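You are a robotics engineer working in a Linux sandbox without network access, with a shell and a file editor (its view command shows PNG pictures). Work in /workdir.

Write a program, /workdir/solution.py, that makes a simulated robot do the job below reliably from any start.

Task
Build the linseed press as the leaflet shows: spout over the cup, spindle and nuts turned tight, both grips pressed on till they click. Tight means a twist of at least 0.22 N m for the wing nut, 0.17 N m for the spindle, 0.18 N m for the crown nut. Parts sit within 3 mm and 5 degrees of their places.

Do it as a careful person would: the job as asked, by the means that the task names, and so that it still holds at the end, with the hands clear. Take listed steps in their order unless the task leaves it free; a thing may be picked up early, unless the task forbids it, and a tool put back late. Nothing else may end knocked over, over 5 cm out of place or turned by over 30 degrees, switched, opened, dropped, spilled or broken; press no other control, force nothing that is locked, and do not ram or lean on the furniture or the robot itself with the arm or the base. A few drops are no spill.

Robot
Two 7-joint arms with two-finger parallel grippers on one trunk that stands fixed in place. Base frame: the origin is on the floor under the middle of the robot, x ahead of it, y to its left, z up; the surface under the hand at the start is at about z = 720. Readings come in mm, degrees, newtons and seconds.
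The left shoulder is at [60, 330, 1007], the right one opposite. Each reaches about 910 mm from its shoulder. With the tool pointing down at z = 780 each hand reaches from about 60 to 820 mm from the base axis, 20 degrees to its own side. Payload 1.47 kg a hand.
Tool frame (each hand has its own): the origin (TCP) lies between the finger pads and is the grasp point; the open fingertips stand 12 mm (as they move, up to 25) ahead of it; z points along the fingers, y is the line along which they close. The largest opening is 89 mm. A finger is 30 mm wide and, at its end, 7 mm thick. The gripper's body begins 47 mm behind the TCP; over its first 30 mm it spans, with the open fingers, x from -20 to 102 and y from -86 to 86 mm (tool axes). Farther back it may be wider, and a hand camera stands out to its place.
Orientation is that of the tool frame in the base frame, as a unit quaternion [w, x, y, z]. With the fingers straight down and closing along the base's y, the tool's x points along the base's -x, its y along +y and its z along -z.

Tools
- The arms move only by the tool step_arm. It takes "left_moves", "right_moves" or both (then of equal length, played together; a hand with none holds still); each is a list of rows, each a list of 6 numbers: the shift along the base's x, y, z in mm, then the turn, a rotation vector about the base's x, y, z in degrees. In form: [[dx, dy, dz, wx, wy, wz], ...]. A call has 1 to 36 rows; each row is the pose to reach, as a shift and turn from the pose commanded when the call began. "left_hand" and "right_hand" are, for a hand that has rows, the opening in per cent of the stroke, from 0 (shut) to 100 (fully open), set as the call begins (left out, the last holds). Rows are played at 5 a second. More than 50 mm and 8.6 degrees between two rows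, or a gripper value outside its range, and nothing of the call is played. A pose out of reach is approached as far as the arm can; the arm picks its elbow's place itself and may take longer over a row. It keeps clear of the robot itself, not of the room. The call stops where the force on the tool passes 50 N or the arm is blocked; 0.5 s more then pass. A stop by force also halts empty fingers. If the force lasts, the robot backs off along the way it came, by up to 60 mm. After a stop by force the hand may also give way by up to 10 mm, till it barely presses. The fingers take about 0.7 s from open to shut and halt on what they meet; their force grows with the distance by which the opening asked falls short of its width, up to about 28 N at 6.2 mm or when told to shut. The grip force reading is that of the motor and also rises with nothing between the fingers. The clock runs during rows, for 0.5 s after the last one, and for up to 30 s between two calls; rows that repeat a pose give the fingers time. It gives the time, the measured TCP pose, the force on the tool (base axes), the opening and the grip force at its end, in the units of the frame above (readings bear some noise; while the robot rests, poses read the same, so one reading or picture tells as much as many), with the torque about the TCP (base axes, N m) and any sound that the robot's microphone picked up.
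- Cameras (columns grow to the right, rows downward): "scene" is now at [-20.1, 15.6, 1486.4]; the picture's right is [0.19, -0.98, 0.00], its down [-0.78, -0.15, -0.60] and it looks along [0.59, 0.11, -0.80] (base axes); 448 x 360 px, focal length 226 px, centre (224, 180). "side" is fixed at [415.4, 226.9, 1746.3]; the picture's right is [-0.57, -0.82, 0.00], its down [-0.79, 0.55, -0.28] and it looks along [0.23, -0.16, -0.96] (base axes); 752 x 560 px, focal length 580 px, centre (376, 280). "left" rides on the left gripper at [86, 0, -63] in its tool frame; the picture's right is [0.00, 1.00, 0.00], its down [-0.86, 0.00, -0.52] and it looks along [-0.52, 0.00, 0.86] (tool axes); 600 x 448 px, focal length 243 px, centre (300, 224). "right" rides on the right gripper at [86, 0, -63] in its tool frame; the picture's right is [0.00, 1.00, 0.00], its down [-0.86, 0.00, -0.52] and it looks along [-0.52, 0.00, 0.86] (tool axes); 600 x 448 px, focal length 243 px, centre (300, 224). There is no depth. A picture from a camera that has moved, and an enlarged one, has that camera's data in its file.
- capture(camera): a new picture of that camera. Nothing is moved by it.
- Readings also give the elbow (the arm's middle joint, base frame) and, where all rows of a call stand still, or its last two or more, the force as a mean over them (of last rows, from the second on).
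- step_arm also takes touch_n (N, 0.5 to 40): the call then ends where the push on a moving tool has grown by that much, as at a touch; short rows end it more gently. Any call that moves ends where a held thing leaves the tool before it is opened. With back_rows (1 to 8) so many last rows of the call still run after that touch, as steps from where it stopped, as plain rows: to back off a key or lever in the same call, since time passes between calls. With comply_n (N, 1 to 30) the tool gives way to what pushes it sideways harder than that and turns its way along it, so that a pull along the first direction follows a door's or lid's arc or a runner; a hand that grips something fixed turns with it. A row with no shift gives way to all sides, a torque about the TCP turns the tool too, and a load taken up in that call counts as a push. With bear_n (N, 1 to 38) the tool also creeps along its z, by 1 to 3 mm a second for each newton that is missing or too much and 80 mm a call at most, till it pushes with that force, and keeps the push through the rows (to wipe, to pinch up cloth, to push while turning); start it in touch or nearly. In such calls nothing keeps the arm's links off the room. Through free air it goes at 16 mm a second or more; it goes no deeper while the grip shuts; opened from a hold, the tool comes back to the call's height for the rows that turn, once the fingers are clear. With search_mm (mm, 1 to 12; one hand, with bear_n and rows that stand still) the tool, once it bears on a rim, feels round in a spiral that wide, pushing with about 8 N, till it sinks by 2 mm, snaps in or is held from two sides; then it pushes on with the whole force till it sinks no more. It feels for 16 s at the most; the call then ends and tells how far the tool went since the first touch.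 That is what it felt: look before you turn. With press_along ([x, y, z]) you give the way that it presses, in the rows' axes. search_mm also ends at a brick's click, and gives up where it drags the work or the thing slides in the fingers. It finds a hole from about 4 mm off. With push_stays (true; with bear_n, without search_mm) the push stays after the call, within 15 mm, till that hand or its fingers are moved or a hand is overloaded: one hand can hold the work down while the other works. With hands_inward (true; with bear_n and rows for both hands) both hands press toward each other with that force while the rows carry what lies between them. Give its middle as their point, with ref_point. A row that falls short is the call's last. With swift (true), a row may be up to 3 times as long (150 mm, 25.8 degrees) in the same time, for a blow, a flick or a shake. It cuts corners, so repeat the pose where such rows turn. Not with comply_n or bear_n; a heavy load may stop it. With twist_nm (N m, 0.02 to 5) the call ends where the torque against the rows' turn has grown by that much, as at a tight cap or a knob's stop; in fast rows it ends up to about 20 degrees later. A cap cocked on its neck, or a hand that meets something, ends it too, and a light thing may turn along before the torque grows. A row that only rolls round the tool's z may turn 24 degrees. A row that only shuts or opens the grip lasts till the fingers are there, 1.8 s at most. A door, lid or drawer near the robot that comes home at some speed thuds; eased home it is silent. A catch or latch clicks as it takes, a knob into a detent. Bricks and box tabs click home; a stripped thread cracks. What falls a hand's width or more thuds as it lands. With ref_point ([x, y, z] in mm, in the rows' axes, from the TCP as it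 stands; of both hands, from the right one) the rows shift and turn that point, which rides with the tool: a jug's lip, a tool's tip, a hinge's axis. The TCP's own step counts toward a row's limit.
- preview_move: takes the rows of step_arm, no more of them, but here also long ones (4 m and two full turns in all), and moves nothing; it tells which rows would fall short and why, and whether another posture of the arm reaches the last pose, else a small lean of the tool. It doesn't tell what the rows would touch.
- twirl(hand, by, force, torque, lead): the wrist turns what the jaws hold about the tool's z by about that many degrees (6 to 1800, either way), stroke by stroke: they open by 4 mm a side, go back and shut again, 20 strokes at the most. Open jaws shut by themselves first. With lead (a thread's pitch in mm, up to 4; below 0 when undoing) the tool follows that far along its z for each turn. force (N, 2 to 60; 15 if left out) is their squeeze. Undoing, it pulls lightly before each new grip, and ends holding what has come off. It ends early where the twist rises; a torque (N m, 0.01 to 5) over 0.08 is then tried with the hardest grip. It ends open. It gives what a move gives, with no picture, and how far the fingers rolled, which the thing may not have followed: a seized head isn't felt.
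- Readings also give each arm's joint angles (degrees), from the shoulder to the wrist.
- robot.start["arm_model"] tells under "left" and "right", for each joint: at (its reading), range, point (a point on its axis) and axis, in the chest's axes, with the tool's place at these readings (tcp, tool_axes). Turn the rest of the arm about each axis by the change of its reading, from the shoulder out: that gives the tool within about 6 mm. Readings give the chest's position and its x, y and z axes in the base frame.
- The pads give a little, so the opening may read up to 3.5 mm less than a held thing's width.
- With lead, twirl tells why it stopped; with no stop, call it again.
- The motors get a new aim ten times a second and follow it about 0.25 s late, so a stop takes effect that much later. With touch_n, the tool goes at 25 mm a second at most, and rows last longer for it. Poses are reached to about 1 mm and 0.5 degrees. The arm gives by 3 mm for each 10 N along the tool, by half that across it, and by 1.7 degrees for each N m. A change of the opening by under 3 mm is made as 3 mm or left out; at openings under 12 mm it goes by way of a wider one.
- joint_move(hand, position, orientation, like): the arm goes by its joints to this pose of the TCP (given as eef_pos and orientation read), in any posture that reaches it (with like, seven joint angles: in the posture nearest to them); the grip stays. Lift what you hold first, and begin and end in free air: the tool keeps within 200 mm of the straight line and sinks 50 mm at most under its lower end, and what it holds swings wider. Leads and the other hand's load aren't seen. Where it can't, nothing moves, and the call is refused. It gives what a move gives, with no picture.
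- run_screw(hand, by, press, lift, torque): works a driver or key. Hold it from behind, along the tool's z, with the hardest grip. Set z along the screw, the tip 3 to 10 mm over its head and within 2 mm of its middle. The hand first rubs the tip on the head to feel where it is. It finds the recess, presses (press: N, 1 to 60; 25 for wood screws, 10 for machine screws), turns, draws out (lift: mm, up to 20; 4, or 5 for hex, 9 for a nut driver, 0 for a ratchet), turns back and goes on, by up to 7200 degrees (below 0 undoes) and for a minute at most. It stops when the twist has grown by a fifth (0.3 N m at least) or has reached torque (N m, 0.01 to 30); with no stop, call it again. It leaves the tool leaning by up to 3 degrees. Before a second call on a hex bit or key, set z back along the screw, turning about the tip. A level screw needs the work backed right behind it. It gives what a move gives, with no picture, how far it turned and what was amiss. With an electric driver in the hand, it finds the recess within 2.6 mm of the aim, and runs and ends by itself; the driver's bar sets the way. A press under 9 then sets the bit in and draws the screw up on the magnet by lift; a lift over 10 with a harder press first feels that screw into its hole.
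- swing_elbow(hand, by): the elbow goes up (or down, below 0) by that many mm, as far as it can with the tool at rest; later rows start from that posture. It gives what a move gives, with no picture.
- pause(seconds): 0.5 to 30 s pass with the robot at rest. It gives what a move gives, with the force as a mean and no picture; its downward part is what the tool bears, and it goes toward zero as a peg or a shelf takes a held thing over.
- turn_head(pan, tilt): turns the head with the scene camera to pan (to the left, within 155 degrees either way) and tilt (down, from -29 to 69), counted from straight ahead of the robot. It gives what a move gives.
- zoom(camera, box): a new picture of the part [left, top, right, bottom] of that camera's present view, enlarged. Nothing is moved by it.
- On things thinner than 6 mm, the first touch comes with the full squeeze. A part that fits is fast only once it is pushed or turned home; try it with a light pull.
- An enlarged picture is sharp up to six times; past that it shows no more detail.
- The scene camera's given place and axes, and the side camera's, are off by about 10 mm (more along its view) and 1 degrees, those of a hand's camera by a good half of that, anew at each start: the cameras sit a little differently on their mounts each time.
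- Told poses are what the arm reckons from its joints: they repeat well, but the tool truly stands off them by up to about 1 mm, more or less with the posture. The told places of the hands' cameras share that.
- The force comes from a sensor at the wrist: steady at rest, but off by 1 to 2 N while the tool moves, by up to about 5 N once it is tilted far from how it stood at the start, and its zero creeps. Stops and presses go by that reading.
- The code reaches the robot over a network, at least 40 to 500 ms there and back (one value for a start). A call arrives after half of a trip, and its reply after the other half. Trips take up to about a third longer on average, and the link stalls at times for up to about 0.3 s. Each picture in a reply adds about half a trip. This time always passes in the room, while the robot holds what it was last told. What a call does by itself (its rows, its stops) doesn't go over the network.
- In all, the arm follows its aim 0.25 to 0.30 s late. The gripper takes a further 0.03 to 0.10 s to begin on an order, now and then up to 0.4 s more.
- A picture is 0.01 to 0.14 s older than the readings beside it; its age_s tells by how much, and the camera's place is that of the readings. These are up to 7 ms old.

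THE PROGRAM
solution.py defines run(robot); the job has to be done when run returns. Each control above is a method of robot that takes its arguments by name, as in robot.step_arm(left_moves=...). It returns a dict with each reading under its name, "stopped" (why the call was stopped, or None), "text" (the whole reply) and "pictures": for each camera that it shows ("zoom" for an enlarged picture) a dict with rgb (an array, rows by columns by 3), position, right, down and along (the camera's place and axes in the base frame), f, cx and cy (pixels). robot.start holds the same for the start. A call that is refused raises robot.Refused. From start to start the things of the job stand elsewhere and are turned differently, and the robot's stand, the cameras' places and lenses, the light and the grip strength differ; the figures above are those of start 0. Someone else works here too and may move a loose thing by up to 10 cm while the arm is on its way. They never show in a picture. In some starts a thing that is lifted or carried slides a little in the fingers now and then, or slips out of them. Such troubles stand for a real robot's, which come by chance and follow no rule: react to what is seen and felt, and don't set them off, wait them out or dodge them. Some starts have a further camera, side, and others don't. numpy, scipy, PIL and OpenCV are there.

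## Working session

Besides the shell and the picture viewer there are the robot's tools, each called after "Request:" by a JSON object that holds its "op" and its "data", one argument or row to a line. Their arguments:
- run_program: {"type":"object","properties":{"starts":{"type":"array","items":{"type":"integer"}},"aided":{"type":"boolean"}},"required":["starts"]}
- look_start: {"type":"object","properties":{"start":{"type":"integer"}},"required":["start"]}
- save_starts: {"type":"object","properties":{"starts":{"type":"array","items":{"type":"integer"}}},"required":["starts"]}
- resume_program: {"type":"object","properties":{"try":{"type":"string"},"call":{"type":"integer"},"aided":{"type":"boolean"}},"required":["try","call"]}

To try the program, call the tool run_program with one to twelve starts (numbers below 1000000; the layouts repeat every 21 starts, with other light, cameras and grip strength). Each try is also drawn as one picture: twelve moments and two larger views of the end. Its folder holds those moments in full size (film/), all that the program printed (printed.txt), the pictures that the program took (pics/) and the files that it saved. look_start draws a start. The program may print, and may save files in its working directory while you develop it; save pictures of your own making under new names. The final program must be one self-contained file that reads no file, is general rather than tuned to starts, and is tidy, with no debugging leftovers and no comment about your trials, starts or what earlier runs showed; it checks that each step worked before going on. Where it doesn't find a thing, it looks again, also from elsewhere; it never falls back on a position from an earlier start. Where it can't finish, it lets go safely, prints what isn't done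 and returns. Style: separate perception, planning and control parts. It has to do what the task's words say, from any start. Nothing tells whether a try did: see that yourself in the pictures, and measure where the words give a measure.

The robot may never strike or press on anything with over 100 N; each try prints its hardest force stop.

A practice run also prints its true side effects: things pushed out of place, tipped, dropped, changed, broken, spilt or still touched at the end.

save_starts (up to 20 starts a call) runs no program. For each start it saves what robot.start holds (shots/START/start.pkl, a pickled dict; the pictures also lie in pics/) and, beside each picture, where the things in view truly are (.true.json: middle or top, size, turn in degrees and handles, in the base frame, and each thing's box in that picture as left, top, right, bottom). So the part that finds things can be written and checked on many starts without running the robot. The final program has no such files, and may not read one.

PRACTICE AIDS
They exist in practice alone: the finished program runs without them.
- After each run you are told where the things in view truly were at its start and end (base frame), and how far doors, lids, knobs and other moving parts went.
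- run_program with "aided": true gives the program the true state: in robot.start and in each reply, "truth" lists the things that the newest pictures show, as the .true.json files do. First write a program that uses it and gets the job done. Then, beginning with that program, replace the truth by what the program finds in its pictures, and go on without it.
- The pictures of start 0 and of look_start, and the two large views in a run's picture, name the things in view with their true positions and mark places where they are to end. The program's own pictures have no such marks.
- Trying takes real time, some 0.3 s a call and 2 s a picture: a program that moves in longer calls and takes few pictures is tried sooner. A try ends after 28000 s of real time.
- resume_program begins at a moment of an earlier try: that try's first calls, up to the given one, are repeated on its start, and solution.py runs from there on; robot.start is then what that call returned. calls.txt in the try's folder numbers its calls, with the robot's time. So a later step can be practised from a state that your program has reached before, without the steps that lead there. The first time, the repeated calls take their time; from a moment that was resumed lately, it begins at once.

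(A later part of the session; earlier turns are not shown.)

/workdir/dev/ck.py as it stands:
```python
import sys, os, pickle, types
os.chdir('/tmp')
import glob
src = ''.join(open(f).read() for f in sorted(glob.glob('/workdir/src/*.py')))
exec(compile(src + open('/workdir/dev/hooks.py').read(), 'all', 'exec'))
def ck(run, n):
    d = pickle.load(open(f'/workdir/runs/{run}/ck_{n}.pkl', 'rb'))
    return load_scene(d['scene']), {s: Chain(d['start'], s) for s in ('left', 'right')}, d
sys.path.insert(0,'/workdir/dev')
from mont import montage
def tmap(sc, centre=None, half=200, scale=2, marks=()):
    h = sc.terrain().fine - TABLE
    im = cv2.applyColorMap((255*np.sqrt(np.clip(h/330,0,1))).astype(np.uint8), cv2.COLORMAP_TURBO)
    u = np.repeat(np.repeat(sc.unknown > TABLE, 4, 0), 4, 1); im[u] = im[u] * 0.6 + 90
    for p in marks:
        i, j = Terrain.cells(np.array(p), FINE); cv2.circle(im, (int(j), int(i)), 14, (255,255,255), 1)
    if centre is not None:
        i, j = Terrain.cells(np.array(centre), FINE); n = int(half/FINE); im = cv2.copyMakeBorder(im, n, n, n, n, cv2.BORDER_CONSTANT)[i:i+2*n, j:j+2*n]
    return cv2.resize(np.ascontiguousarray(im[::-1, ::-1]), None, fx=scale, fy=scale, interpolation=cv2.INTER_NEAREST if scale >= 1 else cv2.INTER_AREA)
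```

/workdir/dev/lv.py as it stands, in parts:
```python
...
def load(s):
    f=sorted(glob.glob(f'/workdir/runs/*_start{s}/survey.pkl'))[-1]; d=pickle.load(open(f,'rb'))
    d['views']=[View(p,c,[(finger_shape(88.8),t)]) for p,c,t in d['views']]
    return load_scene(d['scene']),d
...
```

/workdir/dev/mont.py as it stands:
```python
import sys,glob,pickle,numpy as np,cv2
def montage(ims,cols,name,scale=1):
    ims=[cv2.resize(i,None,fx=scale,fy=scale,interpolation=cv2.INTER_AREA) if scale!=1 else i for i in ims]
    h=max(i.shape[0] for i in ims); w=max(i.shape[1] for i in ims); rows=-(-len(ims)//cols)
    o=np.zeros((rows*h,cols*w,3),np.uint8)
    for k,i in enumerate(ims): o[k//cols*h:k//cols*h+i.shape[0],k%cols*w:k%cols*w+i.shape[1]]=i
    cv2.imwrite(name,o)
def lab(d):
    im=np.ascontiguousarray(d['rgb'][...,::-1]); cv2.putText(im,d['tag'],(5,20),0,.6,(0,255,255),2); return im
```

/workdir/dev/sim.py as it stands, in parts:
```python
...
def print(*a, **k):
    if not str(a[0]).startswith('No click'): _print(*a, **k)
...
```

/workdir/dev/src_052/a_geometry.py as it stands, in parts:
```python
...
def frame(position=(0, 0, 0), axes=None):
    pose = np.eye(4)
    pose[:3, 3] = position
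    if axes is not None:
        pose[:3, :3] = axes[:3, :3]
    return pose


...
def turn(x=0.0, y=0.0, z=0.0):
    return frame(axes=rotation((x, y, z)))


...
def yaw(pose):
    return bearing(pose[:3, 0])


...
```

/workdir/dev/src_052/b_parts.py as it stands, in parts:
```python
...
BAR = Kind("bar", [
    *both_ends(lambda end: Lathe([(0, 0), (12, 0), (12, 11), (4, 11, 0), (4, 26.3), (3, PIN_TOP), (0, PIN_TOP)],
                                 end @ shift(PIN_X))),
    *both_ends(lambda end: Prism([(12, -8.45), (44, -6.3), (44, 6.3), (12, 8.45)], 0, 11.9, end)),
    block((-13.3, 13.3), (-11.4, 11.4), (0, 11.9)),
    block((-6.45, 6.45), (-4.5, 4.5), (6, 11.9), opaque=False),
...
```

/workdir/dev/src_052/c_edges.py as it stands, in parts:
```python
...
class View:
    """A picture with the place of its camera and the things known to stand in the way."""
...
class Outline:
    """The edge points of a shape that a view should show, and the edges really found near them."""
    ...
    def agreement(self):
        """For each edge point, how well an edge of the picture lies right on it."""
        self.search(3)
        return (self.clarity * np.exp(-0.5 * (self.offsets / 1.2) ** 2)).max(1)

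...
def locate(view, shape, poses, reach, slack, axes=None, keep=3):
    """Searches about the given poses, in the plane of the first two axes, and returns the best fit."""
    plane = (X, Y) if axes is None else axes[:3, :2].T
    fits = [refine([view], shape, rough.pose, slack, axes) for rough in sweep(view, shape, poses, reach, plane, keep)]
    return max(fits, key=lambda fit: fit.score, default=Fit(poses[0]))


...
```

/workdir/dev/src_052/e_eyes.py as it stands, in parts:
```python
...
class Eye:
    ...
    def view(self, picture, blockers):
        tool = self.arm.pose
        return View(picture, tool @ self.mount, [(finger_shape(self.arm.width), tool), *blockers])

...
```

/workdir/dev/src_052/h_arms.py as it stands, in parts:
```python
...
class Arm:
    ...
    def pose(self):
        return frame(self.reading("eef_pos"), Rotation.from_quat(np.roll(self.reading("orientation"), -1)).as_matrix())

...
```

```bash
cd /workdir && cat src/c_edges.py src/e_eyes.py
```

```text
# =============================================================================
# Perception: fitting shapes to the edges in pictures
# =============================================================================

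class View:
    """A picture with the place of its camera and the things known to stand in the way."""

    def __init__(self, picture, camera, blockers=()):
        self.rgb = picture["rgb"]
        self.camera = camera
        self.focal = float(picture["f"])
        self.centre = np.array([picture["cx"], picture["cy"]], float) - 0.5
        self.size = np.array(self.rgb.shape[1::-1])
        self.blockers = list(blockers)
        self.tone = cv2.GaussianBlur(np.sqrt(self.rgb.astype(np.float32) + 6), (0, 0), 0.8)
        slope = np.linalg.norm(self.tone[::3, 2::3] - self.tone[::3, :-2:3], axis=2) / 2
        self.noise = max(float(np.quantile(slope, 0.35)), 0.012)
        self.oriented = {}

    def around(self, points, margin):
        """The piece of this view that shows the points, with a margin in pixels."""
        pixels = self.project(points)
        low = np.clip(pixels.min(0) - margin, 0, self.size - 16).astype(int)
        high = np.clip(pixels.max(0) + margin, low + 16, self.size).astype(int)
        piece = copy.copy(self)
        piece.rgb, piece.tone = (np.array(image[low[1]:high[1], low[0]:high[0]]) for image in (self.rgb, self.tone))
        piece.centre, piece.size, piece.oriented = self.centre - low, high - low, {}
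        return piece

    @property
    def eye(self):
        return self.camera[:3, 3]

    def project(self, points, camera=None):
        camera = self.camera if camera is None else camera
        local = (np.asarray(points, float) - camera[:3, 3]) @ camera[:3, :3]
        return self.centre + self.focal * local[..., :2] / np.maximum(local[..., 2:], 1e-3)

    def shows(self, points, margin=4):
        pixels = self.project(points)
        ahead = (points - self.eye) @ self.camera[:3, 2] > 10
        return ahead & np.all((pixels > margin) & (pixels < self.size - 1 - margin), axis=-1)

    def hidden(self, points):
        hidden = np.zeros(len(points), bool)
        for shape, pose in self.blockers:
            back = inverse(pose)
            hidden[~hidden] = shape.hides(apply(back, points[~hidden]), apply(back, self.eye))
        return hidden

    def pixel_size(self, point):
        return max((point - self.eye) @ self.camera[:3, 2], 10.0) / self.focal

    def on_level(self, pixel, z):
        """Where the ray through a pixel meets a level plane."""
        ray = self.camera[:3, :3] @ np.append((np.asarray(pixel) - self.centre) / self.focal, 1)
        return self.eye + ray * (z - self.eye[2]) / ray[2]

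    def sample(self, pixels, image=None):
        grid = np.ascontiguousarray(pixels.reshape(len(pixels), -1, 2), np.float32)
        values = cv2.remap(self.tone if image is None else image, grid, None, cv2.INTER_LINEAR,
                           borderMode=cv2.BORDER_REPLICATE)
        return values.reshape(*pixels.shape[:-1], -1)

    def edge_maps(self, shrink):
        """For eight directions, how clearly an edge with that normal runs near each pixel."""
        if shrink not in self.oriented:
            tone = cv2.resize(self.tone, None, fx=1 / shrink, fy=1 / shrink, interpolation=cv2.INTER_AREA)
            gx, gy = (cv2.Sobel(tone, cv2.CV_32F, *order) / 8 for order in ((1, 0), (0, 1)))
            xx, xy, yy = (gx * gx).sum(2), (gx * gy).sum(2), (gy * gy).sum(2)
            strength = np.sqrt(xx + yy)
            around = cv2.blur(strength, (9, 9))
            clear = strength ** 2 / (strength ** 2 + around ** 2 + (2.5 * self.noise) ** 2)
            direction = np.arctan2(2 * xy, xx - yy)
            maps = [clear * np.maximum(np.cos(direction - k * np.pi / 4), 0) ** 3 for k in range(8)]
            self.oriented[shrink] = [cv2.GaussianBlur(cv2.dilate(m.astype(np.float32), np.ones((2, 2))), (0, 0), 0.7)
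                                     for m in maps]
        return self.oriented[shrink]


class Outline:
    """The edge points of a shape that a view should show, and the edges really found near them."""

    def __init__(self, view, shape, pose, spacing=5.0):
        self.view = view
        eye = apply(inverse(pose), view.eye)
        step = max(spacing * view.pixel_size(apply(pose, shape.middle)), 0.4)
        points, tangents = shape.edges(eye, step)
        keep = view.shows(apply(pose, points))
        keep[keep] = ~shape.hides(points[keep], eye)
        keep[keep] = ~view.hidden(apply(pose, points[keep]))
        self.points, self.tangents = points[keep], tangents[keep]
        self.lay(pose)

    def __len__(self):
        return len(self.points)

    def lay(self, pose):
        self.pixels = self.view.project(apply(pose, self.points))
        self.along = unit(self.view.project(apply(pose, self.points + 0.1 * self.tangents)) - self.pixels)
        self.normals = self.along[:, ::-1] * (1, -1)

    def search(self, reach):
        """Finds, along each normal, the sub-pixel offsets of edges and how clear they are."""
        across = np.arange(-reach - 2, reach + 3.0)
        grid = (self.pixels[:, None, None] + across[None, :, None, None] * self.normals[:, None, None]
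                + np.arange(-3, 4, 1.5)[None, None, :, None] * self.along[:, None, None])
        profile = self.view.sample(grid).mean(2)
        slope = np.linalg.norm(profile[:, 2:] - profile[:, :-2], axis=2) / 2
        before, middle, after = slope[:, :-2], slope[:, 1:-1], slope[:, 2:]
        peak = (middle >= before) & (middle > after)
        self.offsets = across[2:-2] + 0.5 * (before - after) / np.minimum(before - 2 * middle + after, -1e-6) * peak
        floor = 2.2 * self.view.noise + 0.15 * slope.max(1, keepdims=True)
        self.clarity = peak * middle ** 4 / (middle ** 4 + floor ** 4)

    def pull(self, at, spread):
        """For model edges at these offsets: the way to the edges that match them, and their weight."""
        gap = self.offsets - at[:, None]
        weight = self.clarity * np.exp(-0.5 * (gap / spread) ** 2)
        total = weight.sum(1)
        return (weight * gap).sum(1) / np.maximum(total, 1e-9), total / (total + 0.15)

    def agreement(self):
        """For each edge point, how well an edge of the picture lies right on it."""
        self.search(3)
        return (self.clarity * np.exp(-0.5 * (self.offsets / 1.2) ** 2)).max(1)

    def votes(self, reach, shrink):
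        """The mean edge response for each shift of the whole outline by up to reach shrunk pixels."""
        maps = self.view.edge_maps(shrink)
        rows, columns = maps[0].shape
        total = np.zeros((2 * reach + 1, 2 * reach + 1), np.float32)
        kinds = np.round(np.arctan2(self.normals[:, 1], self.normals[:, 0]) * 8 / np.pi).astype(int) % 8
        weights = (np.bincount(kinds)[kinds] + 3.0) ** -0.5
        corners = np.round((self.pixels + 0.5) / shrink).astype(int) - reach
        for (u, v), kind, weight in zip(corners, kinds, weights / weights.sum()):
            u0, v0, u1, v1 = max(u, 0), max(v, 0), min(u + len(total), columns), min(v + len(total), rows)
            if u1 > u0 and v1 > v0:
                total[v0 - v:v1 - v, u0 - u:u1 - u] += weight * maps[kind][v0:v1, u0:u1]
        return total


def adjust(scene, slack, spreads=(4.0, 2.5, 1.5, 1.0)):
    """Finds the parameters that lay the model's edges on those of the pictures.

    scene(parameters) lists (view, camera, shape, pose); slack tells how far each parameter may
    be off zero. Returns the parameters, the share of edges that agree and the number of points.
    """
    slack = np.asarray(slack, float)
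    values = np.zeros(len(slack))
    outlines = []
    for index, spread in enumerate(spreads):
        items = scene(values)
        if index in (0, 2):
            outlines = [Outline(view, shape, view.camera @ inverse(camera) @ pose)
                        for view, camera, shape, pose in items]
        used = [k for k, outline in enumerate(outlines) if len(outline)]
        if not used:
            return values, 0.0, 0
        nudged = [scene(values + 0.01 * step) for step in np.eye(len(values))]
        slopes = []
        for k in used:
            outline, (view, camera, _, pose) = outlines[k], items[k]
            outline.lay(view.camera @ inverse(camera) @ pose)
            outline.search(int(2.5 * spread) + 2)
            pixels = np.array([view.project(apply(other[k][3], outline.points), other[k][1]) for other in nudged])
            slopes.append(((pixels - outline.pixels) * outline.normals).sum(2).T / 0.01)
        slope = np.vstack(slopes)
        change = np.zeros(len(values))
        for _ in range(6):
            gap, weight = map(np.concatenate, zip(*(outlines[k].pull(s @ change, spread)
                                                    for k, s in zip(used, slopes))))
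            weight = weight / spread ** 2
            matrix = slope.T @ (weight[:, None] * slope) + np.diag(slack ** -2)
            change += np.linalg.solve(matrix, slope.T @ (weight * gap) - (values + change) / slack ** 2)
        values = values + change
    agreement = []
    for outline, (view, camera, _, pose) in zip(outlines, scene(values)):
        if len(outline):
            outline.lay(view.camera @ inverse(camera) @ pose)
            agreement.append(outline.agreement())
    agreement = np.concatenate(agreement)
    return values, float(agreement.mean()), len(agreement)


class Fit:
    """A pose found for a shape, with the share of its edge points that the pictures confirm."""

    CHANCE = 0.35  # about the share that a wrong pose can reach

    def __init__(self, pose, score=0.0, points=0):
        self.pose, self.score, self.points = pose, score, points

    @property
    def evidence(self):
        return (self.score - self.CHANCE) * self.points

    @property
    def sure(self):
        return self.score > 0.5 and self.evidence > 20


def refine(views, shape, pose, slack, axes=None, spreads=(4.0, 2.5, 1.5, 1.0)):
    """Fits a pose that is nearly right. slack: three shifts and three turns along the given axes."""
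    axes = np.eye(3) if axes is None else axes[:3, :3]
    slack = np.asarray(slack, float)
    free = slack > 0
    pivot = apply(pose, shape.middle)

    def placed(values):
        step = np.zeros(6)
        step[free] = values
        return moved(turned_about(pose, pivot, axes @ step[3:]), axes @ step[:3])

    def scene(values):
        at = placed(values)
        return [(view, view.camera, shape, at) for view in views]

    values, score, points = adjust(scene, slack[free], spreads)
    return Fit(placed(values), score, points)


def sweep(view, shape, poses, reach, plane=(X, Y), keep=3):
    """Slides each pose by up to reach in a plane and returns the best few places, best first."""
    found = []
    for pose in poses:
        middle = apply(pose, shape.middle)
        size = view.pixel_size(middle)
        shrink = int(np.clip(round(0.5 / size), 1, 4))
        outline = Outline(view, shape, pose, spacing=4.0 * shrink)
        if len(outline) < 12:
            continue
        middle = apply(pose, outline.points.mean(0))
        slope = np.column_stack([view.project(middle + way) - view.project(middle) for way in plane])
        span = int(min(reach * np.abs(slope).sum(1).max() / shrink, 110)) + 1
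        votes = outline.votes(span, shrink)
        rows, columns = np.nonzero(votes >= cv2.dilate(votes, np.ones((5, 5))))
        steps = np.linalg.solve(slope, np.array([columns - span, rows - span], float) * shrink).T
        scores = votes[rows, columns] * (np.linalg.norm(steps, axis=1) <= reach)
        found += [Fit(moved(pose, steps[k] @ np.array(plane)), float(scores[k]), len(outline))
                  for k in np.argsort(-scores)[:keep] if scores[k] > 0]
    return sorted(found, key=lambda fit: -fit.score)[:keep]


def locate(view, shape, poses, reach, slack, axes=None, keep=3):
    """Searches about the given poses, in the plane of the first two axes, and returns the best fit."""
    plane = (X, Y) if axes is None else axes[:3, :2].T
    fits = [refine([view], shape, rough.pose, slack, axes) for rough in sweep(view, shape, poses, reach, plane, keep)]
    return max(fits, key=lambda fit: fit.score, default=Fit(poses[0]))


def follow(view, shape, pose, reach, slack, turns=(0,)):
    """Fits a shape that should have this pose, and searches round it where that does not fit well."""
    fit, middle = refine([view], shape, pose, slack), apply(pose, shape.middle)
    planes = [(X, Y)]
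    if unit(view.eye - middle)[2] < 0.6:
        planes.append((unit(np.cross(view.eye - middle, Z)), Z))
    poses = [turned_about(pose, middle, angle * Z) for angle in turns]
    for plane in planes if fit.score < 0.82 else ():
        others = [refine([view], shape, rough.pose, slack) for rough in sweep(view, shape, poses, reach, plane)]
        other = max(others, key=lambda other: other.score, default=fit)
        if other.score > fit.score + 0.03 and other.evidence > fit.evidence:
            fit = other
    return fit


def refine_in_all(views, shape, pose, slack):
    """Fits a pose to views from several sides, which may disagree by a trifle. slack is along the shape's axes."""
    pose = refine(views, shape, pose, slack, pose, (9.0, 6.0, 4.0, 3.0)).pose
    fits = [refine([view], shape, pose, (0.6, 0.6, 0.3, 0, 0, 0)) for view in views]
    points = sum(fit.points for fit in fits)
    return Fit(pose, sum(fit.score * fit.points for fit in fits) / max(points, 1), points)


# =============================================================================
# Perception: the hand cameras, and the map of what stands on the table
# =============================================================================

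MAP_LOW, MAP_HIGH = np.array([120.0, -840.0]), np.array([1200.0, 840.0])
FINE, COARSE = 1.5, 6.0  # mm, the cells of the height maps
FRONT_EDGE = 246.0  # nearer the robot than this there is at most the table's rim
TALLEST = 330.0  # mm over the table, taken for what no picture shows the top of


class Eye:
    """The camera on one hand."""

    def __init__(self, robot, arm):
        self.robot, self.arm = robot, arm
        self.mount = CAMERA_MOUNT
        self.lens = View(robot.start["pictures"][arm.side], CAMERA_MOUNT)

    def enlarged(self, box):
        return self.robot.zoom(camera=self.arm.side, box=[int(v) for v in box])["pictures"]["zoom"]

    def box_round(self, points):
        """The box in the whole picture that shows these points of the tool frame best."""
        pixels = np.clip(self.lens.project(points, self.mount), 0, self.lens.size)
        size = self.lens.size * np.clip((np.ptp(pixels, axis=0) / self.lens.size).max(), 1 / 6, 1)
        low = np.clip((pixels.min(0) + pixels.max(0) - size) / 2, 0, self.lens.size - size)
        return [*low, *(low + size)]

    def share_in_view(self, points):
        self.lens.camera = self.arm.pose @ self.mount
        return self.lens.shows(points).mean()

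    def view(self, picture, blockers):
        tool = self.arm.pose
        return View(picture, tool @ self.mount, [(finger_shape(self.arm.width), tool), *blockers])

    def whole(self, blockers=()):
        return self.view(self.robot.capture(camera=self.arm.side)["pictures"][self.arm.side], blockers)

    def wide(self, blockers=()):
        """A sharp view of the part of the picture that lies ahead of the fingers."""
        tiles = [[self.enlarged((u, v, u + 200, v + 149)) for u in (100, 300)] for v in (10, 159)]
        return self.view(stitched(tiles), blockers)

    def close_up(self, points, margin, blockers=()):
        """An enlarged view of some points and of all within the margin round them."""
        local = apply(inverse(self.arm.pose), points)
        around = np.vstack([local + margin * way for axis in self.mount[:3, :2].T for way in (axis, -axis)])
        return self.view(self.enlarged(self.box_round(around)), blockers)

    def calibrate(self):
        """Finds how the camera sits on the hand from pictures of the fingers. Tells how well they fit."""
        slack = (4, 4, 4, 1, 1, 1)
        self.mount = CAMERA_MOUNT
        self.arm.open_to(11)
        shots = [(View(self.enlarged((170, 215, 430, 409)), CAMERA_MOUNT), finger_shape(self.arm.width))]
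        depths = [frame(depth * CAMERA_MOUNT[:3, 2]) for depth in range(-9, 10, 3)]
        rough = locate(*shots[0], depths, 18, slack, CAMERA_MOUNT, keep=4).pose
        self.mount = inverse(rough) @ CAMERA_MOUNT
        for width, sides in ((11, (0,)), (49, (-1, 1)), (STROKE, (-1, 1))):
            self.arm.open_to(width)
            for side in sides:
                tip = np.array([0, side * width / 2, fingertip(width)])
                box = self.box_round(tip + list(itertools.product((-22, 22), (-22, 22), (-34, 8))))
                shots.append((View(self.enlarged(box), CAMERA_MOUNT), finger_shape(self.arm.width)))

        def hand(values):
            return moved(turned_about(rough, np.zeros(3), values[3:]), values[:3])

        values, score, _ = adjust(lambda values: [(view, CAMERA_MOUNT, shape, hand(values)) for view, shape in shots],
                                  slack, (10, 7, 5, 3, 2, 1.5, 1))
        self.mount = inverse(hand(values)) @ CAMERA_MOUNT
        return score


def unknown_heights(views, things):
    """A coarse height map of whatever hides the table in all views and is none of the things."""
    free = []
    for view in views:
        labels = colours(view)
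        _, patches, facts, _ = cv2.connectedComponentsWithStats((labels <= COLOURS.index("edge")).astype(np.uint8))
        seen = (patches > 0) & (facts[patches, cv2.CC_STAT_AREA] > 0.004 * labels.size)
        free.append(seen.astype(np.uint8))
        for thing in things:
            pixels = cv2.findNonZero(silhouette(view, thing.kind.shape, thing.pose, 4).astype(np.uint8))
            if pixels is not None:
                cv2.fillConvexPoly(free[-1], cv2.convexHull(pixels), 1)

    def carved(height):
        return np.any([from_above(view, seen, TABLE + height, MAP_LOW + COARSE / 2, MAP_HIGH + COARSE / 2, COARSE) == 1
                       for view, seen in zip(views, free)], axis=0)

    solid = cv2.morphologyEx((~carved(0)).astype(np.uint8), cv2.MORPH_OPEN, np.ones((2, 2))) > 0
    solid[:int((FRONT_EDGE - MAP_LOW[0]) / COARSE)] = False
    heights = np.full(solid.shape, TABLE, np.float32)
    for height in np.arange(10, TALLEST + 1, 10):
        heights[solid] = TABLE + height
        solid &= ~carved(height)
    return heights


class Terrain:
    """How high things stand over each spot of the table."""

    def __init__(self, unknown, clouds):
        ratio = round(COARSE / FINE)
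        self.fine = np.repeat(np.repeat(unknown, ratio, 0), ratio, 1)
        for points in clouds:
            np.maximum.at(self.fine, self.cells(points, FINE), points[:, 2].astype(np.float32))
        self.coarse = self.fine.reshape(len(unknown), ratio, -1, ratio).max(axis=(1, 3))
        self.padded = {}

    @staticmethod
    def cells(points, cell):
        last = np.round((MAP_HIGH - MAP_LOW) / cell).astype(int) - 1
        return tuple(np.clip(((points[..., k] - MAP_LOW[k]) / cell).astype(int), 0, last[k]) for k in (0, 1))

    def room(self, points, margin):
        """How far each point could sink before a ball of that radius round it meets something."""
        cell, heights = (FINE, self.fine) if margin < 9 else (COARSE, self.coarse)
        if margin not in self.padded:
            self.padded[margin] = np.max([cv2.dilate(heights, disc(2 * round(margin * across / cell) + 1)) + margin * up
                                          for across, up in ((1, 0.5), (0.8, 0.85), (0.45, 1))], axis=0)
        return points[..., 2] - self.padded[margin][self.cells(points, cell)]

    def clear(self, poses, points, margin):
        """For each pose, whether all these points of its frame keep the margin."""
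        poses = np.asarray(poses, np.float32)
        answers = [self.room(points @ some[:, :3, :3].transpose(0, 2, 1) + some[:, None, :3, 3], margin).min(1) > 0
                   for some in np.split(poses, range(400, len(poses), 400))]
        return np.concatenate(answers)
```

```bash
cd /workdir && cat > /tmp/t22.py <<'EOF'
exec(open('/workdir/dev/ck.py').read())
from PIL import Image
run='052_start430'
def V(n,kind='zoom'):
    f=f'/workdir/runs/{run}/pics/{n}_{kind}.json'; j=json.load(open(f)); rgb=np.array(Image.open(f[:-4]+'png').convert('RGB'))
    return View(dict(j,rgb=rgb), frame(j['position'], Rotation.from_matrix(np.column_stack([j['right'],j['down'],j['along']])).as_matrix()))
def drawn(view, shape, pose):
    im = np.ascontiguousarray(view.rgb[..., ::-1]).copy()
    o = Outline(view, shape, pose)
    for p, s in zip(o.pixels, o.agreement()):
        cv2.circle(im, tuple(np.round(p * 8).astype(int)), 7, (0, 255, 0) if s > .5 else (0, 0, 255), -1, cv2.LINE_AA, 3)
    return im
if __name__=='__main__':
  ims=[]
  for n in (851,856,859,905,946,1005,1225):
    v=V(n)
    poses=[frame((610,-62,916),turn(z=a)) for a in range(0,180,3)]
    fit=locate(v,BAR.shape,poses,8,(3,3,2,0,0,4),keep=6)
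    print(n,round(fit.score,2),fit.points,fit.pose[:3,3].round(1),round(yaw(fit.pose),1))
    ims.append(drawn(v,BAR.shape,fit.pose))
  montage(ims,4,'/tmp/m.png',.62)
EOF
python3 /tmp/t22.py
```

```text
851 0.52 707 [612.7 -63.3 918.1] 169.3
856 0.65 422 [611. -64. 918.] 169.4
859 0.74 457 [613.  -61.1 917.8] 169.3
905 0.54 388 [616.  -62.1 914.5] 175.3
946 0.54 483 [615.5 -62.5 909.5] 174.8
1005 0.53 486 [615.6 -62.4 909.7] 175.4
1225 0.56 492 [610.5 -63.8 917.9] 0.3
```

View /tmp/m.png

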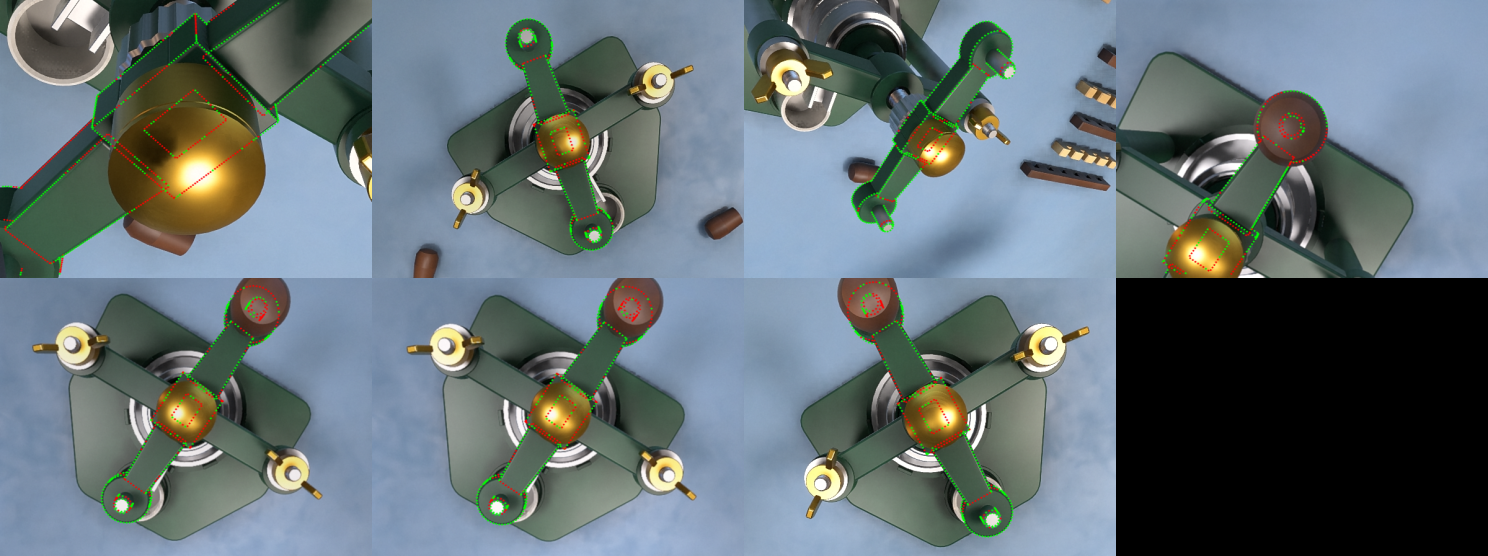

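```bash
cd /workdir && for d in runs/04[4-9]_* runs/05[01]_*; do [ -f $d/log.txt ] || continue; s=$(grep "TRUTH spindle" $d/log.txt | tail -1 | sed 's/.*TRUTH//'); b=$(grep "TRUTH turning bar" $d/log.txt | tail -1| sed 's/.*TRUTH//'); y=$(awk '/STEP 16/{s=16} /STEP 18/{s=18} /STEP 19/{s=19} /FIT read_turn/{ if ($5>best[s]) {best[s]=$5; y[s]=$NF} } END{print y[16], y[18]}' $d/log.txt); echo "$(basename $d) | $s | $b | $y"; done | cut -c1-200; grep -n "read_turn" runs/049_start315/log.txt | cut -c1-160 | head -20
```

```text
045_start210 |  |  |  
046_start210 |  |  turning bar [ -1.   1. 210.] [916.0, 944.0] yaw 113 tilt 0 | -160.6 -161.2
046_start211 |  |  turning bar [  0.   1. 210.] [916.0, 944.0] yaw -144 tilt 0 | 126.2 -53.6
046_start213 |  |  turning bar [ -0.4  -0.  210. ] [916.0, 944.0] yaw -18 tilt 0 | 70.6 70.5
046_start214 |  |  turning bar [  0.  -1. 210.] [916.0, 944.0] yaw 109 tilt 0 | 19.0 19.0
046_start215 |  |  turning bar [ -0.4  -0.  210. ] [916.0, 944.0] yaw -110 tilt 0 | -21.1 -21.1
046_start219 |  |  turning bar [  0.   0. 210.] [916.0, 944.0] yaw 154 tilt 0 | 63.8 63.6
046_start220 |  |  |  
046_start223 |  |  turning bar [  0.   1. 210.] [916.0, 944.0] yaw -60 tilt 0 | 29.8 29.6
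046_start224 |  |  turning bar [ -0.5   1.  210. ] [916.0, 944.0] yaw -70 tilt 0 | 21.6 21.4
046_start226 |  |  turning bar [  0.   0. 210.] [916.0, 944.0] yaw 110 tilt 0 | 20.0 -160.0
046_start227 |  |  turning bar [  0.4   0.2 210. ] [916.0, 944.0] yaw 19 tilt 0 | -167.4 12.5
046_start230 |  |  turning bar [  0.   0. 210.] [916.0, 944.0] yaw 19 tilt 0 | 109.3 109.4
047_start220 |  |  |  
048_start210 |  |  |  
049_start315 |  |  turning bar [  1.   0. 210.] [916.0, 944.0] yaw 109 tilt 0 | 22.7 -161.3
049_start317 |  |  turning bar [ -0.1   0.  210. ] [916.0, 944.0] yaw -138 tilt 0 | -45.7 -45.5
049_start319 |  |  turning bar [  0.   1. 210.] [916.0, 944.0] yaw 112 tilt 0 | -157.5 19.4
049_start321 |  |  turning bar [ -0.8   1.  210. ] [916.0, 944.0] yaw -72 tilt 0 | 14.2 14.2
049_start322 |  |  turning bar [  0.9  -0.  210. ] [916.0, 944.0] yaw 162 tilt 0 | 78.5 -105.8
049_start323 |  |  turning bar [  0.5   1.  210. ] [916.0, 944.0] yaw 11 tilt 0 | 101.9 101.7
049_start325 |  |  turning bar [ -0.5   1.  210. ] [916.0, 944.0] yaw -8 tilt 0 | 83.0 82.6
049_start326 |  |  | 99.5 
049_start327 |  |  turning bar [ -1.   0. 210.] [916.0, 944.0] yaw 93 tilt 0 | 93.0 92.9
049_start330 |  |  turning bar [  0.4  -1.  210. ] [916.0, 944.0] yaw 131 tilt 0 | 41.8 42.0
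049_start333 |  |  turning bar [ -0.5   1.  210. ] [916.0, 944.0] yaw 155 tilt 0 | 66.0 65.8
049_start334 |  |  turning bar [ -0.3   0.  210. ] [916.0, 944.0] yaw 173 tilt 0 | 81.3 80.8
050_start326 |  |  turning bar [ -0.4   0.3 210. ] [916.0, 944.0] yaw 110 tilt 0 |  
051_start326 |  spindle [ -0.4   0.3 175. ] [849.0, 940.0] yaw -71 tilt 0 |  turning bar [ -0.4   0.3 210. ] [916.0, 944.0] yaw 110 tilt 0 |  99.5
708:[642]   FIT read_turn guide 0.70 n=261 at [627.  35. 849.] d [0.4 0.4 0.3] w [0.  0.  3.3] yaw 22.7
709:[642]   FIT read_turn guide 0.70 n=261 at [627.   35.  848.9] d [-0.4  0.1  0.2] w [ 0.   0.  -0.6] yaw 22.8
710:[642]   FIT read_turn guide 0.69 n=261 at [627.   35.  848.9] d [ 0.1 -0.1  0.2] w [ 0.   0.  -4.5] yaw 22.8
711:[642]   FIT read_turn guide 0.70 n=261 at [627.   35.  848.4] d [-0.8  0.4 -0.3] w [0.  0.  7.3] yaw 22.7
712:[642]   FIT read_turn guide 0.69 n=261 at [627.   35.  848.4] d [-1.2 -2.4 -0.3] w [ 0.   0.  -0.6] yaw 22.8
713:[642]   FIT read_turn guide 0.69 n=261 at [627.   35.  848.2] d [-1.2 -2.4 -0.5] w [0.  0.  3.4] yaw 22.8
714:[642]   FIT read_turn guide 0.69 n=261 at [627.   35.  848.7] d [-1.4 -1.8  0. ] w [ 0.   0.  -4.5] yaw 22.9
715:[642]   FIT read_turn guide 0.36 n=286 at [626.7  34.9 847.5] d [-1.  -1.6 -1.2] w [ 0.   0.  -5.2] yaw -41.8
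831:[751]   FIT read_turn bar 0.80 n=760 at [628.2  35.6 916.1] d [0.8 0.2 0.2] w [ 0.  0. -0.] yaw -161.3
832:[751]   FIT read_turn bar 0.36 n=747 at [627.2  36.6 915.6] d [ 0.2 -0.9 -0.3] w [ 0.   0.  -0.6] yaw 90.2
833:[751]   FIT read_turn bar 0.31 n=722 at [626.8  37.  913.1] d [-1.8  1.  -2.8] w [ 0.   0.  -3.1] yaw 175.7
834:[751]   FIT read_turn bar 0.80 n=760 at [628.2  35.6 916.1] d [ 0.2 -0.1  0.2] w [ 0.  0. -8.] yaw 18.7
835:[751]   FIT read_turn bar 0.80 n=760 at [628.2  35.6 916.1] d [-0.1 -0.2  0.2] w [ 0.  0. -0.] yaw -161.3
836:[751]   FIT read_turn bar 0.31 n=785 at [629.5  37.6 915. ] d [ 0.2  1.1 -0.9] w [ 0.  0. -5.] yaw 109.8
837:[751]   FIT read_turn bar 0.29 n=747 at [628.7  36.1 915.6] d [ 0.8  0.5 -0.3] w [ 0.   0.  -5.2] yaw 113.6
838:[751]   FIT read_turn bar 0.80 n=760 at [628.2  35.6 916.1] d [-1.3  1.3  0.2] w [0. 0. 8.] yaw -161.3
```

```bash
cd /workdir && python3 - <<'EOF'
import glob,os
run='052_start430'
pics=sorted(glob.glob(f'runs/{run}/pics/*_zoom.png'),key=lambda f:int(os.path.basename(f).split('_')[0]))
L=[l.split() for l in open(f'runs/{run}/calls.txt') if l.strip() and l.split()[0].isdigit()]
z=[int(l[0]) for l in L if l[-1]=='zoom']
print(len(z),len(pics))
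m=dict(zip(z,[os.path.basename(p)[:-9] for p in pics]))
t0=0
for l in L:
    n=int(l[0]); t=float(l[1])
    if 793<=n<=850: print(n,'%.1f'%(t-t0),l[-1],m.get(n,''),end=' | ')
    t0=t
EOF
echo; awk '/STEP 15/{f=1} /STEP 16/{f=0} f' runs/049_start317/log.txt | grep -B14 TIGHTEN | cut -c1-150 | head -40;  awk '/STEP 18/{f=1} f' runs/049_start317/log.txt | cut -c1-170 | sed -n 8,60p
```

```text
224 224
793 1.5 step_arm  | 794 2.1 joint_move  | 795 1.3 step_arm  | 796 1.2 step_arm  | 797 0.2 zoom 856 | 798 1.7 joint_move  | 799 1.3 step_arm  | 800 0.1 zoom 859 | 801 4.9 joint_move  | 802 2.4 joint_move  | 803 1.2 step_arm  | 804 1.3 step_arm  | 805 0.1 zoom 864 | 806 1.9 step_arm  | 807 2.5 step_arm  | 808 1.3 step_arm  | 809 1.8 step_arm  | 810 1.5 joint_move  | 811 2.1 step_arm  | 812 2.8 joint_move  | 813 1.8 joint_move  | 814 1.8 joint_move  | 815 0.1 zoom 877 | 816 2.1 step_arm  | 817 0.1 zoom 879 | 818 0.2 zoom 880 | 819 2.1 step_arm  | 820 2.1 step_arm  | 821 18.2 step_arm  | 822 1.5 step_arm  | 823 2.3 step_arm  | 824 1.0 step_arm  | 825 1.3 step_arm  | 826 3.9 joint_move  | 827 1.3 step_arm  | 828 0.1 zoom 890 | 829 1.4 step_arm  | 830 2.3 step_arm  | 831 1.1 step_arm  | 832 1.1 step_arm  | 833 1.1 step_arm  | 834 1.2 step_arm  | 835 1.0 step_arm  | 836 1.1 step_arm  | 837 1.7 step_arm  | 838 1.2 step_arm  | 839 0.2 zoom 901 | 840 2.3 joint_move  | 841 1.3 step_arm  | 842 1.5 step_arm  | 843 0.1 zoom 905 | 844 1.9 joint_move  | 845 1.3 step_arm  | 846 0.1 zoom 908 | 847 6.1 joint_move  | 848 2.5 step_arm  | 849 0.1 zoom 912 | 850 1.2 step_arm  | 
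[659] 1107.9 step_arm l 15x[  0.    0.   -0.    0.    0.  265.7]  -> [645.7, 24.2, 931.6] F [0.4, 0.8, -0.7] w 40.0   
[660] 1108.9 step_arm l 2x[-0.4  -0.1   0.24  0.1   0.5   0.  ]  -> [644.9, 23.6, 932.2] F [0.5, 0.6, -0.5] w 40.0   
[661] 1109.9 step_arm l 1x[0. 0. 0. 0. 0. 0.] {'left_hand': 0.0} -> [645.3, 23.7, 932.2] F [1.5, 0.4, -0.4] w 27.5 gf 27.3   
[662] 1114.5 step_arm l 19x[   0.      0.     -1.29   -0.      0.   -265.6 ] {'twist_nm': 0.2} -> [645.6, 24.2, 930.7] F [-0.3, 2.4, -0.5] w 27.5   
[663] 1115.6 step_arm l 1x[0. 0. 0. 0. 0. 0.] {'left_hand': 45.0} -> [644.8, 23.7, 930.9] F [0.4, 0.3, -0.4] w 40.0 gf 0.0   
[664] 1119.2 step_arm l 15x[  0.    0.   -0.    0.   -0.  265.6]  -> [645.3, 24.7, 930.4] F [0.1, 0.9, -0.9] w 40.0   
[665] 1120.2 step_arm l 2x[ 0.3  -0.5   0.21 -0.03 -0.41 -0.  ]  -> [645.5, 23.8, 930.7] F [0.4, 0.4, -0.7] w 40.0   
[666] 1121.3 step_arm l 1x[0. 0. 0. 0. 0. 0.] {'left_hand': 0.0} -> [645.2, 23.7, 930.5] F [-0.5, 0.4, -0.6] w 27.3 gf 28.3   
[667] 1124.3 step_arm l 19x[   0.      0.     -0.81    0.     -0.   -265.5 ] {'twist_nm': 0.2} -> [645.2, 24.0, 929.8] F [0.8, 0.9, -0.7] M [-0.09, 0.
[668] 1125.1 step_arm l 1x[ 0.    0.   -0.   -0.02  0.01 -3.  ]  -> [645.2, 24.1, 929.8] F [0.1, 0.1, -0.5] M [-0.08, 0.05, 0.3] w 27.3   
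[669] 1125.9 step_arm l 1x[ 0.    0.   -0.   -0.02  0.01 -3.  ]  -> [645.2, 24.0, 929.8] F [0.1, 0.5, -0.2] M [-0.08, 0.02, 0.3] w 27.5   
[670] 1126.8 step_arm l 1x[ 0.    0.   -0.   -0.02  0.01 -3.  ]  -> [645.2, 24.0, 929.8] F [0.3, 0.7, -0.7] M [-0.07, 0.05, 0.29] w 27.5   
[671] 1127.6 step_arm l 1x[ 0.    0.   -0.   -0.02  0.01 -3.  ]  -> [645.2, 24.0, 929.8] F [0.3, 0.3, -0.6] M [-0.07, 0.07, 0.37] w 27.5   
[672] 1128.4 step_arm l 1x[ 0.    0.   -0.   -0.02  0.01 -3.  ]  -> [645.2, 24.0, 929.8] F [-0.1, -0.2, -0.6] M [-0.05, 0.03, 0.44] w 27.5   
[672]   TIGHTEN 0.37
[800]   FIT read_turn bar 0.79 n=739 at [645.1  24.4 916.3] d [-0.6  1.3  0.4] w [0.  0.  8.2] yaw 134.5
[800]   FIT read_turn bar 0.31 n=738 at [646.8  23.4 911.9] d [ 1.4 -1.8 -4. ] w [ 0.   0.  -1.5] yaw 116.9
[800]   FIT read_turn bar 0.31 n=741 at [646.9  23.3 912.1] d [ 0.6 -0.9 -3.8] w [ 0.   0.  -1.6] yaw 116.8
[800]   FIT read_turn bar 0.79 n=740 at [645.   24.4 916.3] d [ 0.5 -0.   0.4] w [0.  0.  0.2] yaw -45.5
[800]   FIT read_turn bar 0.26 n=738 at [645.6  26.4 917.1] d [0.3 1.6 1.2] w [ 0.   0.  -1.2] yaw 53.1
[800]   FIT read_turn bar 0.30 n=730 at [644.7  24.7 916.3] d [0.2 0.2 0.4] w [0. 0. 2.] yaw 52.4
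[800]   FIT read_turn bar 0.31 n=738 at [647.   23.3 911.9] d [ 0.  -0.8 -4. ] w [ 0.   0.  -1.5] yaw 116.9
[800] PLAN grip 0.2s ('left', 18.1, 'lean', 30, 60, 'tcp', [-19.0, 0.0, 34.0], 'w', 23, 'from', [476.0, -73.0, 731.0], 'to', [608.0, 62.0, 927.0], 0, 39.0, 35.0)
[800] PLAN grip 0.2s ('left', 12.3, 'lean', 24, 60, 'tcp', [19.0, 0.0, 34.0], 'w', 23, 'from', [487.0, 40.0, 729.0], 'to', [608.0, 62.0, 927.0], 0, 39.0, 35.0)
[801] 1337.4 joint_move l  {'position': [489.1, 8.3, 956.7]} -> [488.9, 8.3, 956.4] F [0.3, 1.0, -0.2] w 88.7 [43, 28, 1, 80, -16, 90, -39]  
[802] 1339.8 step_arm l 9x[   0.    0. -150.    0.    0.    0.]  -> [488.9, 8.6, 806.9] F [0.4, 0.4, -0.4] w 88.7   
[803]   FIT look_at grip 0.57 n=266 at [486.1  40.1 730.5] d [-0.2 -0.2  1.1] w [-0.  -0.   1.7]
[803]   FIT look_at grip 0.93 n=266 at [486.5  41.1 732.5] d [0.1 0.9 0.2] w [ 6.2  0.5 -1. ]
[804] 1341.6 step_arm l 2x[  0.19  -1.44 -16.61   6.24   0.43   0.63] {'left_hand': 43.9} -> [488.9, 7.1, 790.3] F [0.6, 0.3, -0.4] w 39.1 gf 0.0   
[805] 1344.0 step_arm l 9x[  0.04   0.   -40.     0.     0.    -0.  ] {'touch_n': 5} -> [488.9, 6.9, 750.0] F [0.3, 0.4, -0.3] w 39.1   
[806] 1345.1 step_arm l 1x[0. 0. 0. 0. 0. 0.] {'left_hand': 0.0} -> [488.8, 6.9, 750.2] F [0.2, 0.5, 0.0] w 22.9 gf 28.0   
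[807] 1346.9 step_arm l 6x[ 0.  0. 55.  0.  0.  0.]  -> [489.4, 7.1, 805.1] F [0.5, 0.6, -0.3] w 22.9   
[808] 1348.1 joint_move l  {'position': [507.4, 40.2, 800.2]} -> [507.1, 39.8, 800.1] F [0.7, 0.6, -0.4] w 22.9 [42, 40, 0, 88, -21, 75, -34]  
[809] 1350.2 step_arm l 7x[  0.   0. 240.   0.   0.   0.]  -> [507.2, 41.0, 1039.9] F [0.8, 0.5, -0.7] w 22.9   
[809] joint_move REFUSED it found no way there; nothing moved
[809] TROUBLE joint_move was refused: it found no way there; nothing moved
[810] 1352.3 joint_move l  {'position': [647.1, 64.4, 1008.7]} -> [647.0, 65.1, 1008.7] F [0.6, 0.4, -0.4] w 22.9 [31, 16, -2, 99, -30, 44, -7]  
[810] joint_move REFUSED it found no way there; nothing moved
[810] TROUBLE joint_move was refused: it found no way there; nothing moved
[811] 1353.8 joint_move l  {'position': [646.2, 70.0, 1017.9]} -> [646.3, 70.3, 1018.0] F [0.8, 0.4, -0.1] w 22.9 [28, 9, -6, 117, -32, 12, 10]  
[812] 1355.3 joint_move l  {'position': [592.0, 71.0, 1040.2]} -> [592.0, 70.7, 1039.8] F [0.4, 0.3, -0.2] w 22.9 [15, 1, 2, 135, -38, -19, 29]  
[813]   FIT look_at_press base 0.79 n=172 at [644.4  24.  720.6] d [-0.2 -0.4  0.1] w [ 0.   0.  -0.1]
[814] 1356.9 step_arm l 4x[  0.    -0.   -42.05   0.     0.     0.  ]  -> [592.2, 71.5, 997.9] F [0.6, 0.3, -0.3] w 22.9   
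[815]   FIT look_in_hand grip 0.88 n=333 at [607.7  62.7 964. ] d [-0.8  0.5  0.3] w [ 0.4 -0.1  0.7]
[816]   FIT line_up bar 0.74 n=292 at [644.7  24.2 916.2] d [ 0.1 -0.3  0.3] w [ 0.   0.  -0.1]
[817] 1359.0 step_arm l 6x[  0.98  -0.68 -15.1   -0.36   0.13   0.  ]  -> [593.0, 70.8, 983.6] F [0.4, 0.4, -0.3] w 22.9   
[818] 1361.4 step_arm l 9x[  0.  -0. -13.   0.   0.  -0.] {'touch_n': 4} -> [593.0, 70.5, 969.9] F [0.4, 0.5, -0.5] w 22.9   
[819] 1363.8 step_arm l 9x[  0.  -0. -13.   0.   0.  -0.] {'touch_n': 4} -> [592.9, 70.3, 963.4] F [0.4, 0.3, 0.7] w 22.9 [21, 12, 0, 139, -16, -32, 9] STOP in row 9 (lef
[819]   LOWER True 2.4 (short 2.5)
[820] 1364.8 step_arm l 1x[0. 0. 0. 0. 0. 0.] {'left_hand': 39.4} -> [593.0, 70.3, 963.5] F [0.6, 0.3, -0.4] w 34.5 gf 0.1   
[821] 1366.2 step_arm l 4x[ 0.08  0.13 40.    0.    0.    0.  ]  -> [593.1, 70.7, 1003.5] F [0.5, 0.4, -0.4] w 34.5   
[822] 1367.1 step_arm l 1x[0. 0. 0. 0. 0. 0.]  -> [593.0, 70.7, 1003.2] F [0.7, 0.3, -0.2] w 34.5   
[823] 1368.3 step_arm l 1x[0. 0. 0. 0. 0. 0.] {'left_hand': 0.0} -> [593.0, 70.7, 1003.2] F [0.6, 0.2, -0.4] w 0.0 gf 22.8   
[824] 1369.2 step_arm l 1x[ 0.  0. 30.  0.  0.  0.]  -> [592.6, 70.2, 1033.3] F [0.7, 0.4, -0.4] w 0.0   
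[825] 1372.0 joint_move l  {'position': [608.3, 61.3, 1033.4]} -> [608.3, 61.4, 1033.5] F [0.6, 0.2, -0.5] w 0.0 [25, 29, 1, 68, -1, 84, -4]  
[826] 1373.3 step_arm l 3x[  0.     0.   -12.19   0.     0.     0.  ]  -> [608.2, 61.5, 1021.3] F [0.7, 0.3, -0.4] w 0.0   
[827]   FIT reach_for grip 0.92 n=328 at [608.8  61.4 930.2] d [0.6 0.1 0.8] w [-0.  -0.1  0. ]
[828] 1374.6 step_arm l 3x[  0.54   0.1  -26.16   0.     0.     0.  ]  -> [608.9, 61.0, 994.9] F [0.7, 0.5, -0.4] w 0.0   
[829] 1376.9 step_arm l 11x[  0.   0. -16.   0.   0.   0.] {'touch_n': 4} -> [608.8, 60.8, 988.7] F [0.5, 0.6, 0.4] w 0.0 [25, 28, 2, 75, -1, 76, -4] STOP in row 8 (left 
[830] 1377.9 step_arm l 2x[-0.08  0.04 -2.5   0.    0.    0.  ]  -> [608.9, 61.0, 988.5] F [-0.3, -0.1, 3.7] w 0.0   
[831] 1378.9 step_arm l 2x[-0.4  -0.24 -2.5   0.    0.    0.  ]  -> [608.8, 60.7, 988.4] F [0.2, 0.9, 5.9] w 0.0   
[832] 1379.9 step_arm l 2x[-0.2   0.16 -2.5   0.    0.    0.  ]  -> [608.5, 61.1, 987.3] F [-1.2, 1.1, 7.5] w 0.0   heard: snap
[833] 1381.6 step_arm l 5x[ 0.69  0.64 40.85 -0.03 -0.11  0.13]  -> [608.7, 62.1, 1021.7] F [0.6, 0.5, -0.5] w 0.0   
[834] 1382.8 step_arm l 1x[0. 0. 0. 0. 0. 0.] {'left_hand': 56.3} -> [608.8, 62.1, 1022.0] F [0.5, 0.5, -0.4] w 49.9 gf 0.1   
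[835]   FIT check grip 0.93 n=332 at [608.6  61.1 929.2] d [ 0.5 -0.4  2.3] w [-0.  -0.1  0. ]
[835] =========== STEP 19 grip cpu 145 wall 2792
[835] PLAN grip 0.2s ('right', 15.0, 'lean', 30, 60, 'tcp', [19.0, 0.0, 34.0], 'w', 23, 'from', [476.0, -73.0, 731.0], 'to', [681.0, -13.0, 927.0], 0, 39.0, 35.0)
[836] 1385.5 joint_move l  {'position': [337.7, 480.0, 1083.5]} -> [337.4, 480.1, 1082.9] F [0.7, 0.5, -0.5] w 49.9 [-36, -45, 0, 140, 12, 71, -38]  
```

```bash
cd /workdir && for d in runs/0[34][0-9]_* runs/05[01]_*; do [ -f $d/log.txt ] || continue; awk -v d=$(basename $d) '/STEP 18/{f=1} f&&/FIT line_up/{l=$5" "$6} f&&/search_mm/{s++; z=pz} f&&/step_arm/{match($0,/-> \[[^]]*\]/); pz=substr($0,RSTART,RLENGTH)} f&&/LOWER/{printf "%s:%s/%s%s%s ", substr(d,1,3) substr(d,10), l, $3, $4, s?" SEARCH"s z "=>" pz:""; s=0; n++} END{if(n)print ""}' $d/log.txt; done | grep -c . ; for d in runs/0[34][0-9]_* runs/05[01]_*; do [ -f $d/log.txt ] || continue; awk -v d=$(basename $d) '/STEP 18/{f=1} f&&/FIT line_up/{l=$5" "$6} f&&/search_mm/{s++; z=pz; msg=$0} f&&/step_arm/{match($0,/-> \[[^]]*\]/); pz=substr($0,RSTART,RLENGTH)} f&&/LOWER/{if(s||$4>3.6||$4<1)print d, $1, l, $3, $4, s?" SEARCH"s z "=>" pz substr(msg,index(msg,"the "),150):""; s=0}' $d/log.txt; done; grep -n "studied" src/*.py; ls runs/046_start219 | grep ck_ | tr '\n' ' '; grep "STEP 1[456]" runs/046_start219/log.txt
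```

```text
55
040_start58 [775] 0.66 n=153 True 4.1 
040_start59 [806] 0.66 n=296 True 1.4  SEARCH1-> [531.7, -102.4, 976.2]=>-> [531.6, -102.4, 963.0]the right tool went since the first touch: [-0.1, 0.2, -1.3] | heard: snap
040_start59 [833] 0.71 n=131 True 4.1 
040_start63 [827] 0.69 n=127 True 4.7 
046_start210 [934] 0.74 n=310 True 2.0  SEARCH1-> [563.0, 27.1, 976.4]=>-> [564.1, 25.5, 963.1]the left tool went since the first touch: [1.1, -1.7, -1.2]
046_start226 [775] 0.58 n=152 True 3.8 
049_start319 [833] 0.72 n=232 True 1.0  SEARCH1-> [498.7, -82.9, 975.2]=>-> [498.9, -85.7, 961.3]the right tool went since the first touch: [0.3, -2.6, -1.8] | heard: snap
049_start321 [861] 0.68 n=108 True 4.3 
049_start333 [866] 0.75 n=268 True 4.1 
051_start326 [1029] 0.64 n=148 True 2.5  SEARCH1-> [570.3, -84.7, 976.8]=>-> [569.1, -86.4, 963.6]the left tool went since the first touch: [-1.0, -1.6, -0.5]
src/d_detect.py:134:    A studied one has been seen closely from two sides. shifts counts how often a hand has laid it aside,
src/d_detect.py:138:    def __init__(self, kind, pose, score=1.0, studied=False):
src/d_detect.py:139:        self.kind, self.score, self.studied = kind, score, studied
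src/i_scene.py:137:        there = fit.score * colour_share(view, kind, fit.pose) ** 0.5 > (0.42 if thing.studied or kind.soft else 0.56)
src/k_hands.py:208:        return fit and Thing(kind, fit.pose, fit.score, studied=True)
src/k_hands.py:328:        thing.studied, thing.shifts = False, thing.shifts + 1
src/m_job.py:92:                for thing in [thing for thing in scene.loose if thing.kind is step.kind and not thing.studied]:
src/m_job.py:98:        """One try at a step. A part that does not go in as it is held is laid aside and studied anew."""
ck_109.pkl ck_131.pkl ck_155.pkl ck_180.pkl ck_203.pkl ck_233.pkl ck_256.pkl ck_279.pkl ck_302.pkl ck_323.pkl ck_344.pkl ck_355.pkl ck_46.pkl ck_466.pkl ck_562.pkl ck_640.pkl ck_67.pkl ck_689.pkl ck_773.pkl ck_817.pkl ck_862.pkl ck_88.pkl stock_365.pkl stock_46.pkl [466] =========== STEP 14 wing nut cpu 57 wall 1575
[562] =========== STEP 15 spindle cpu 59 wall 2047
[640] =========== STEP 16 bar cpu 61 wall 2408
```

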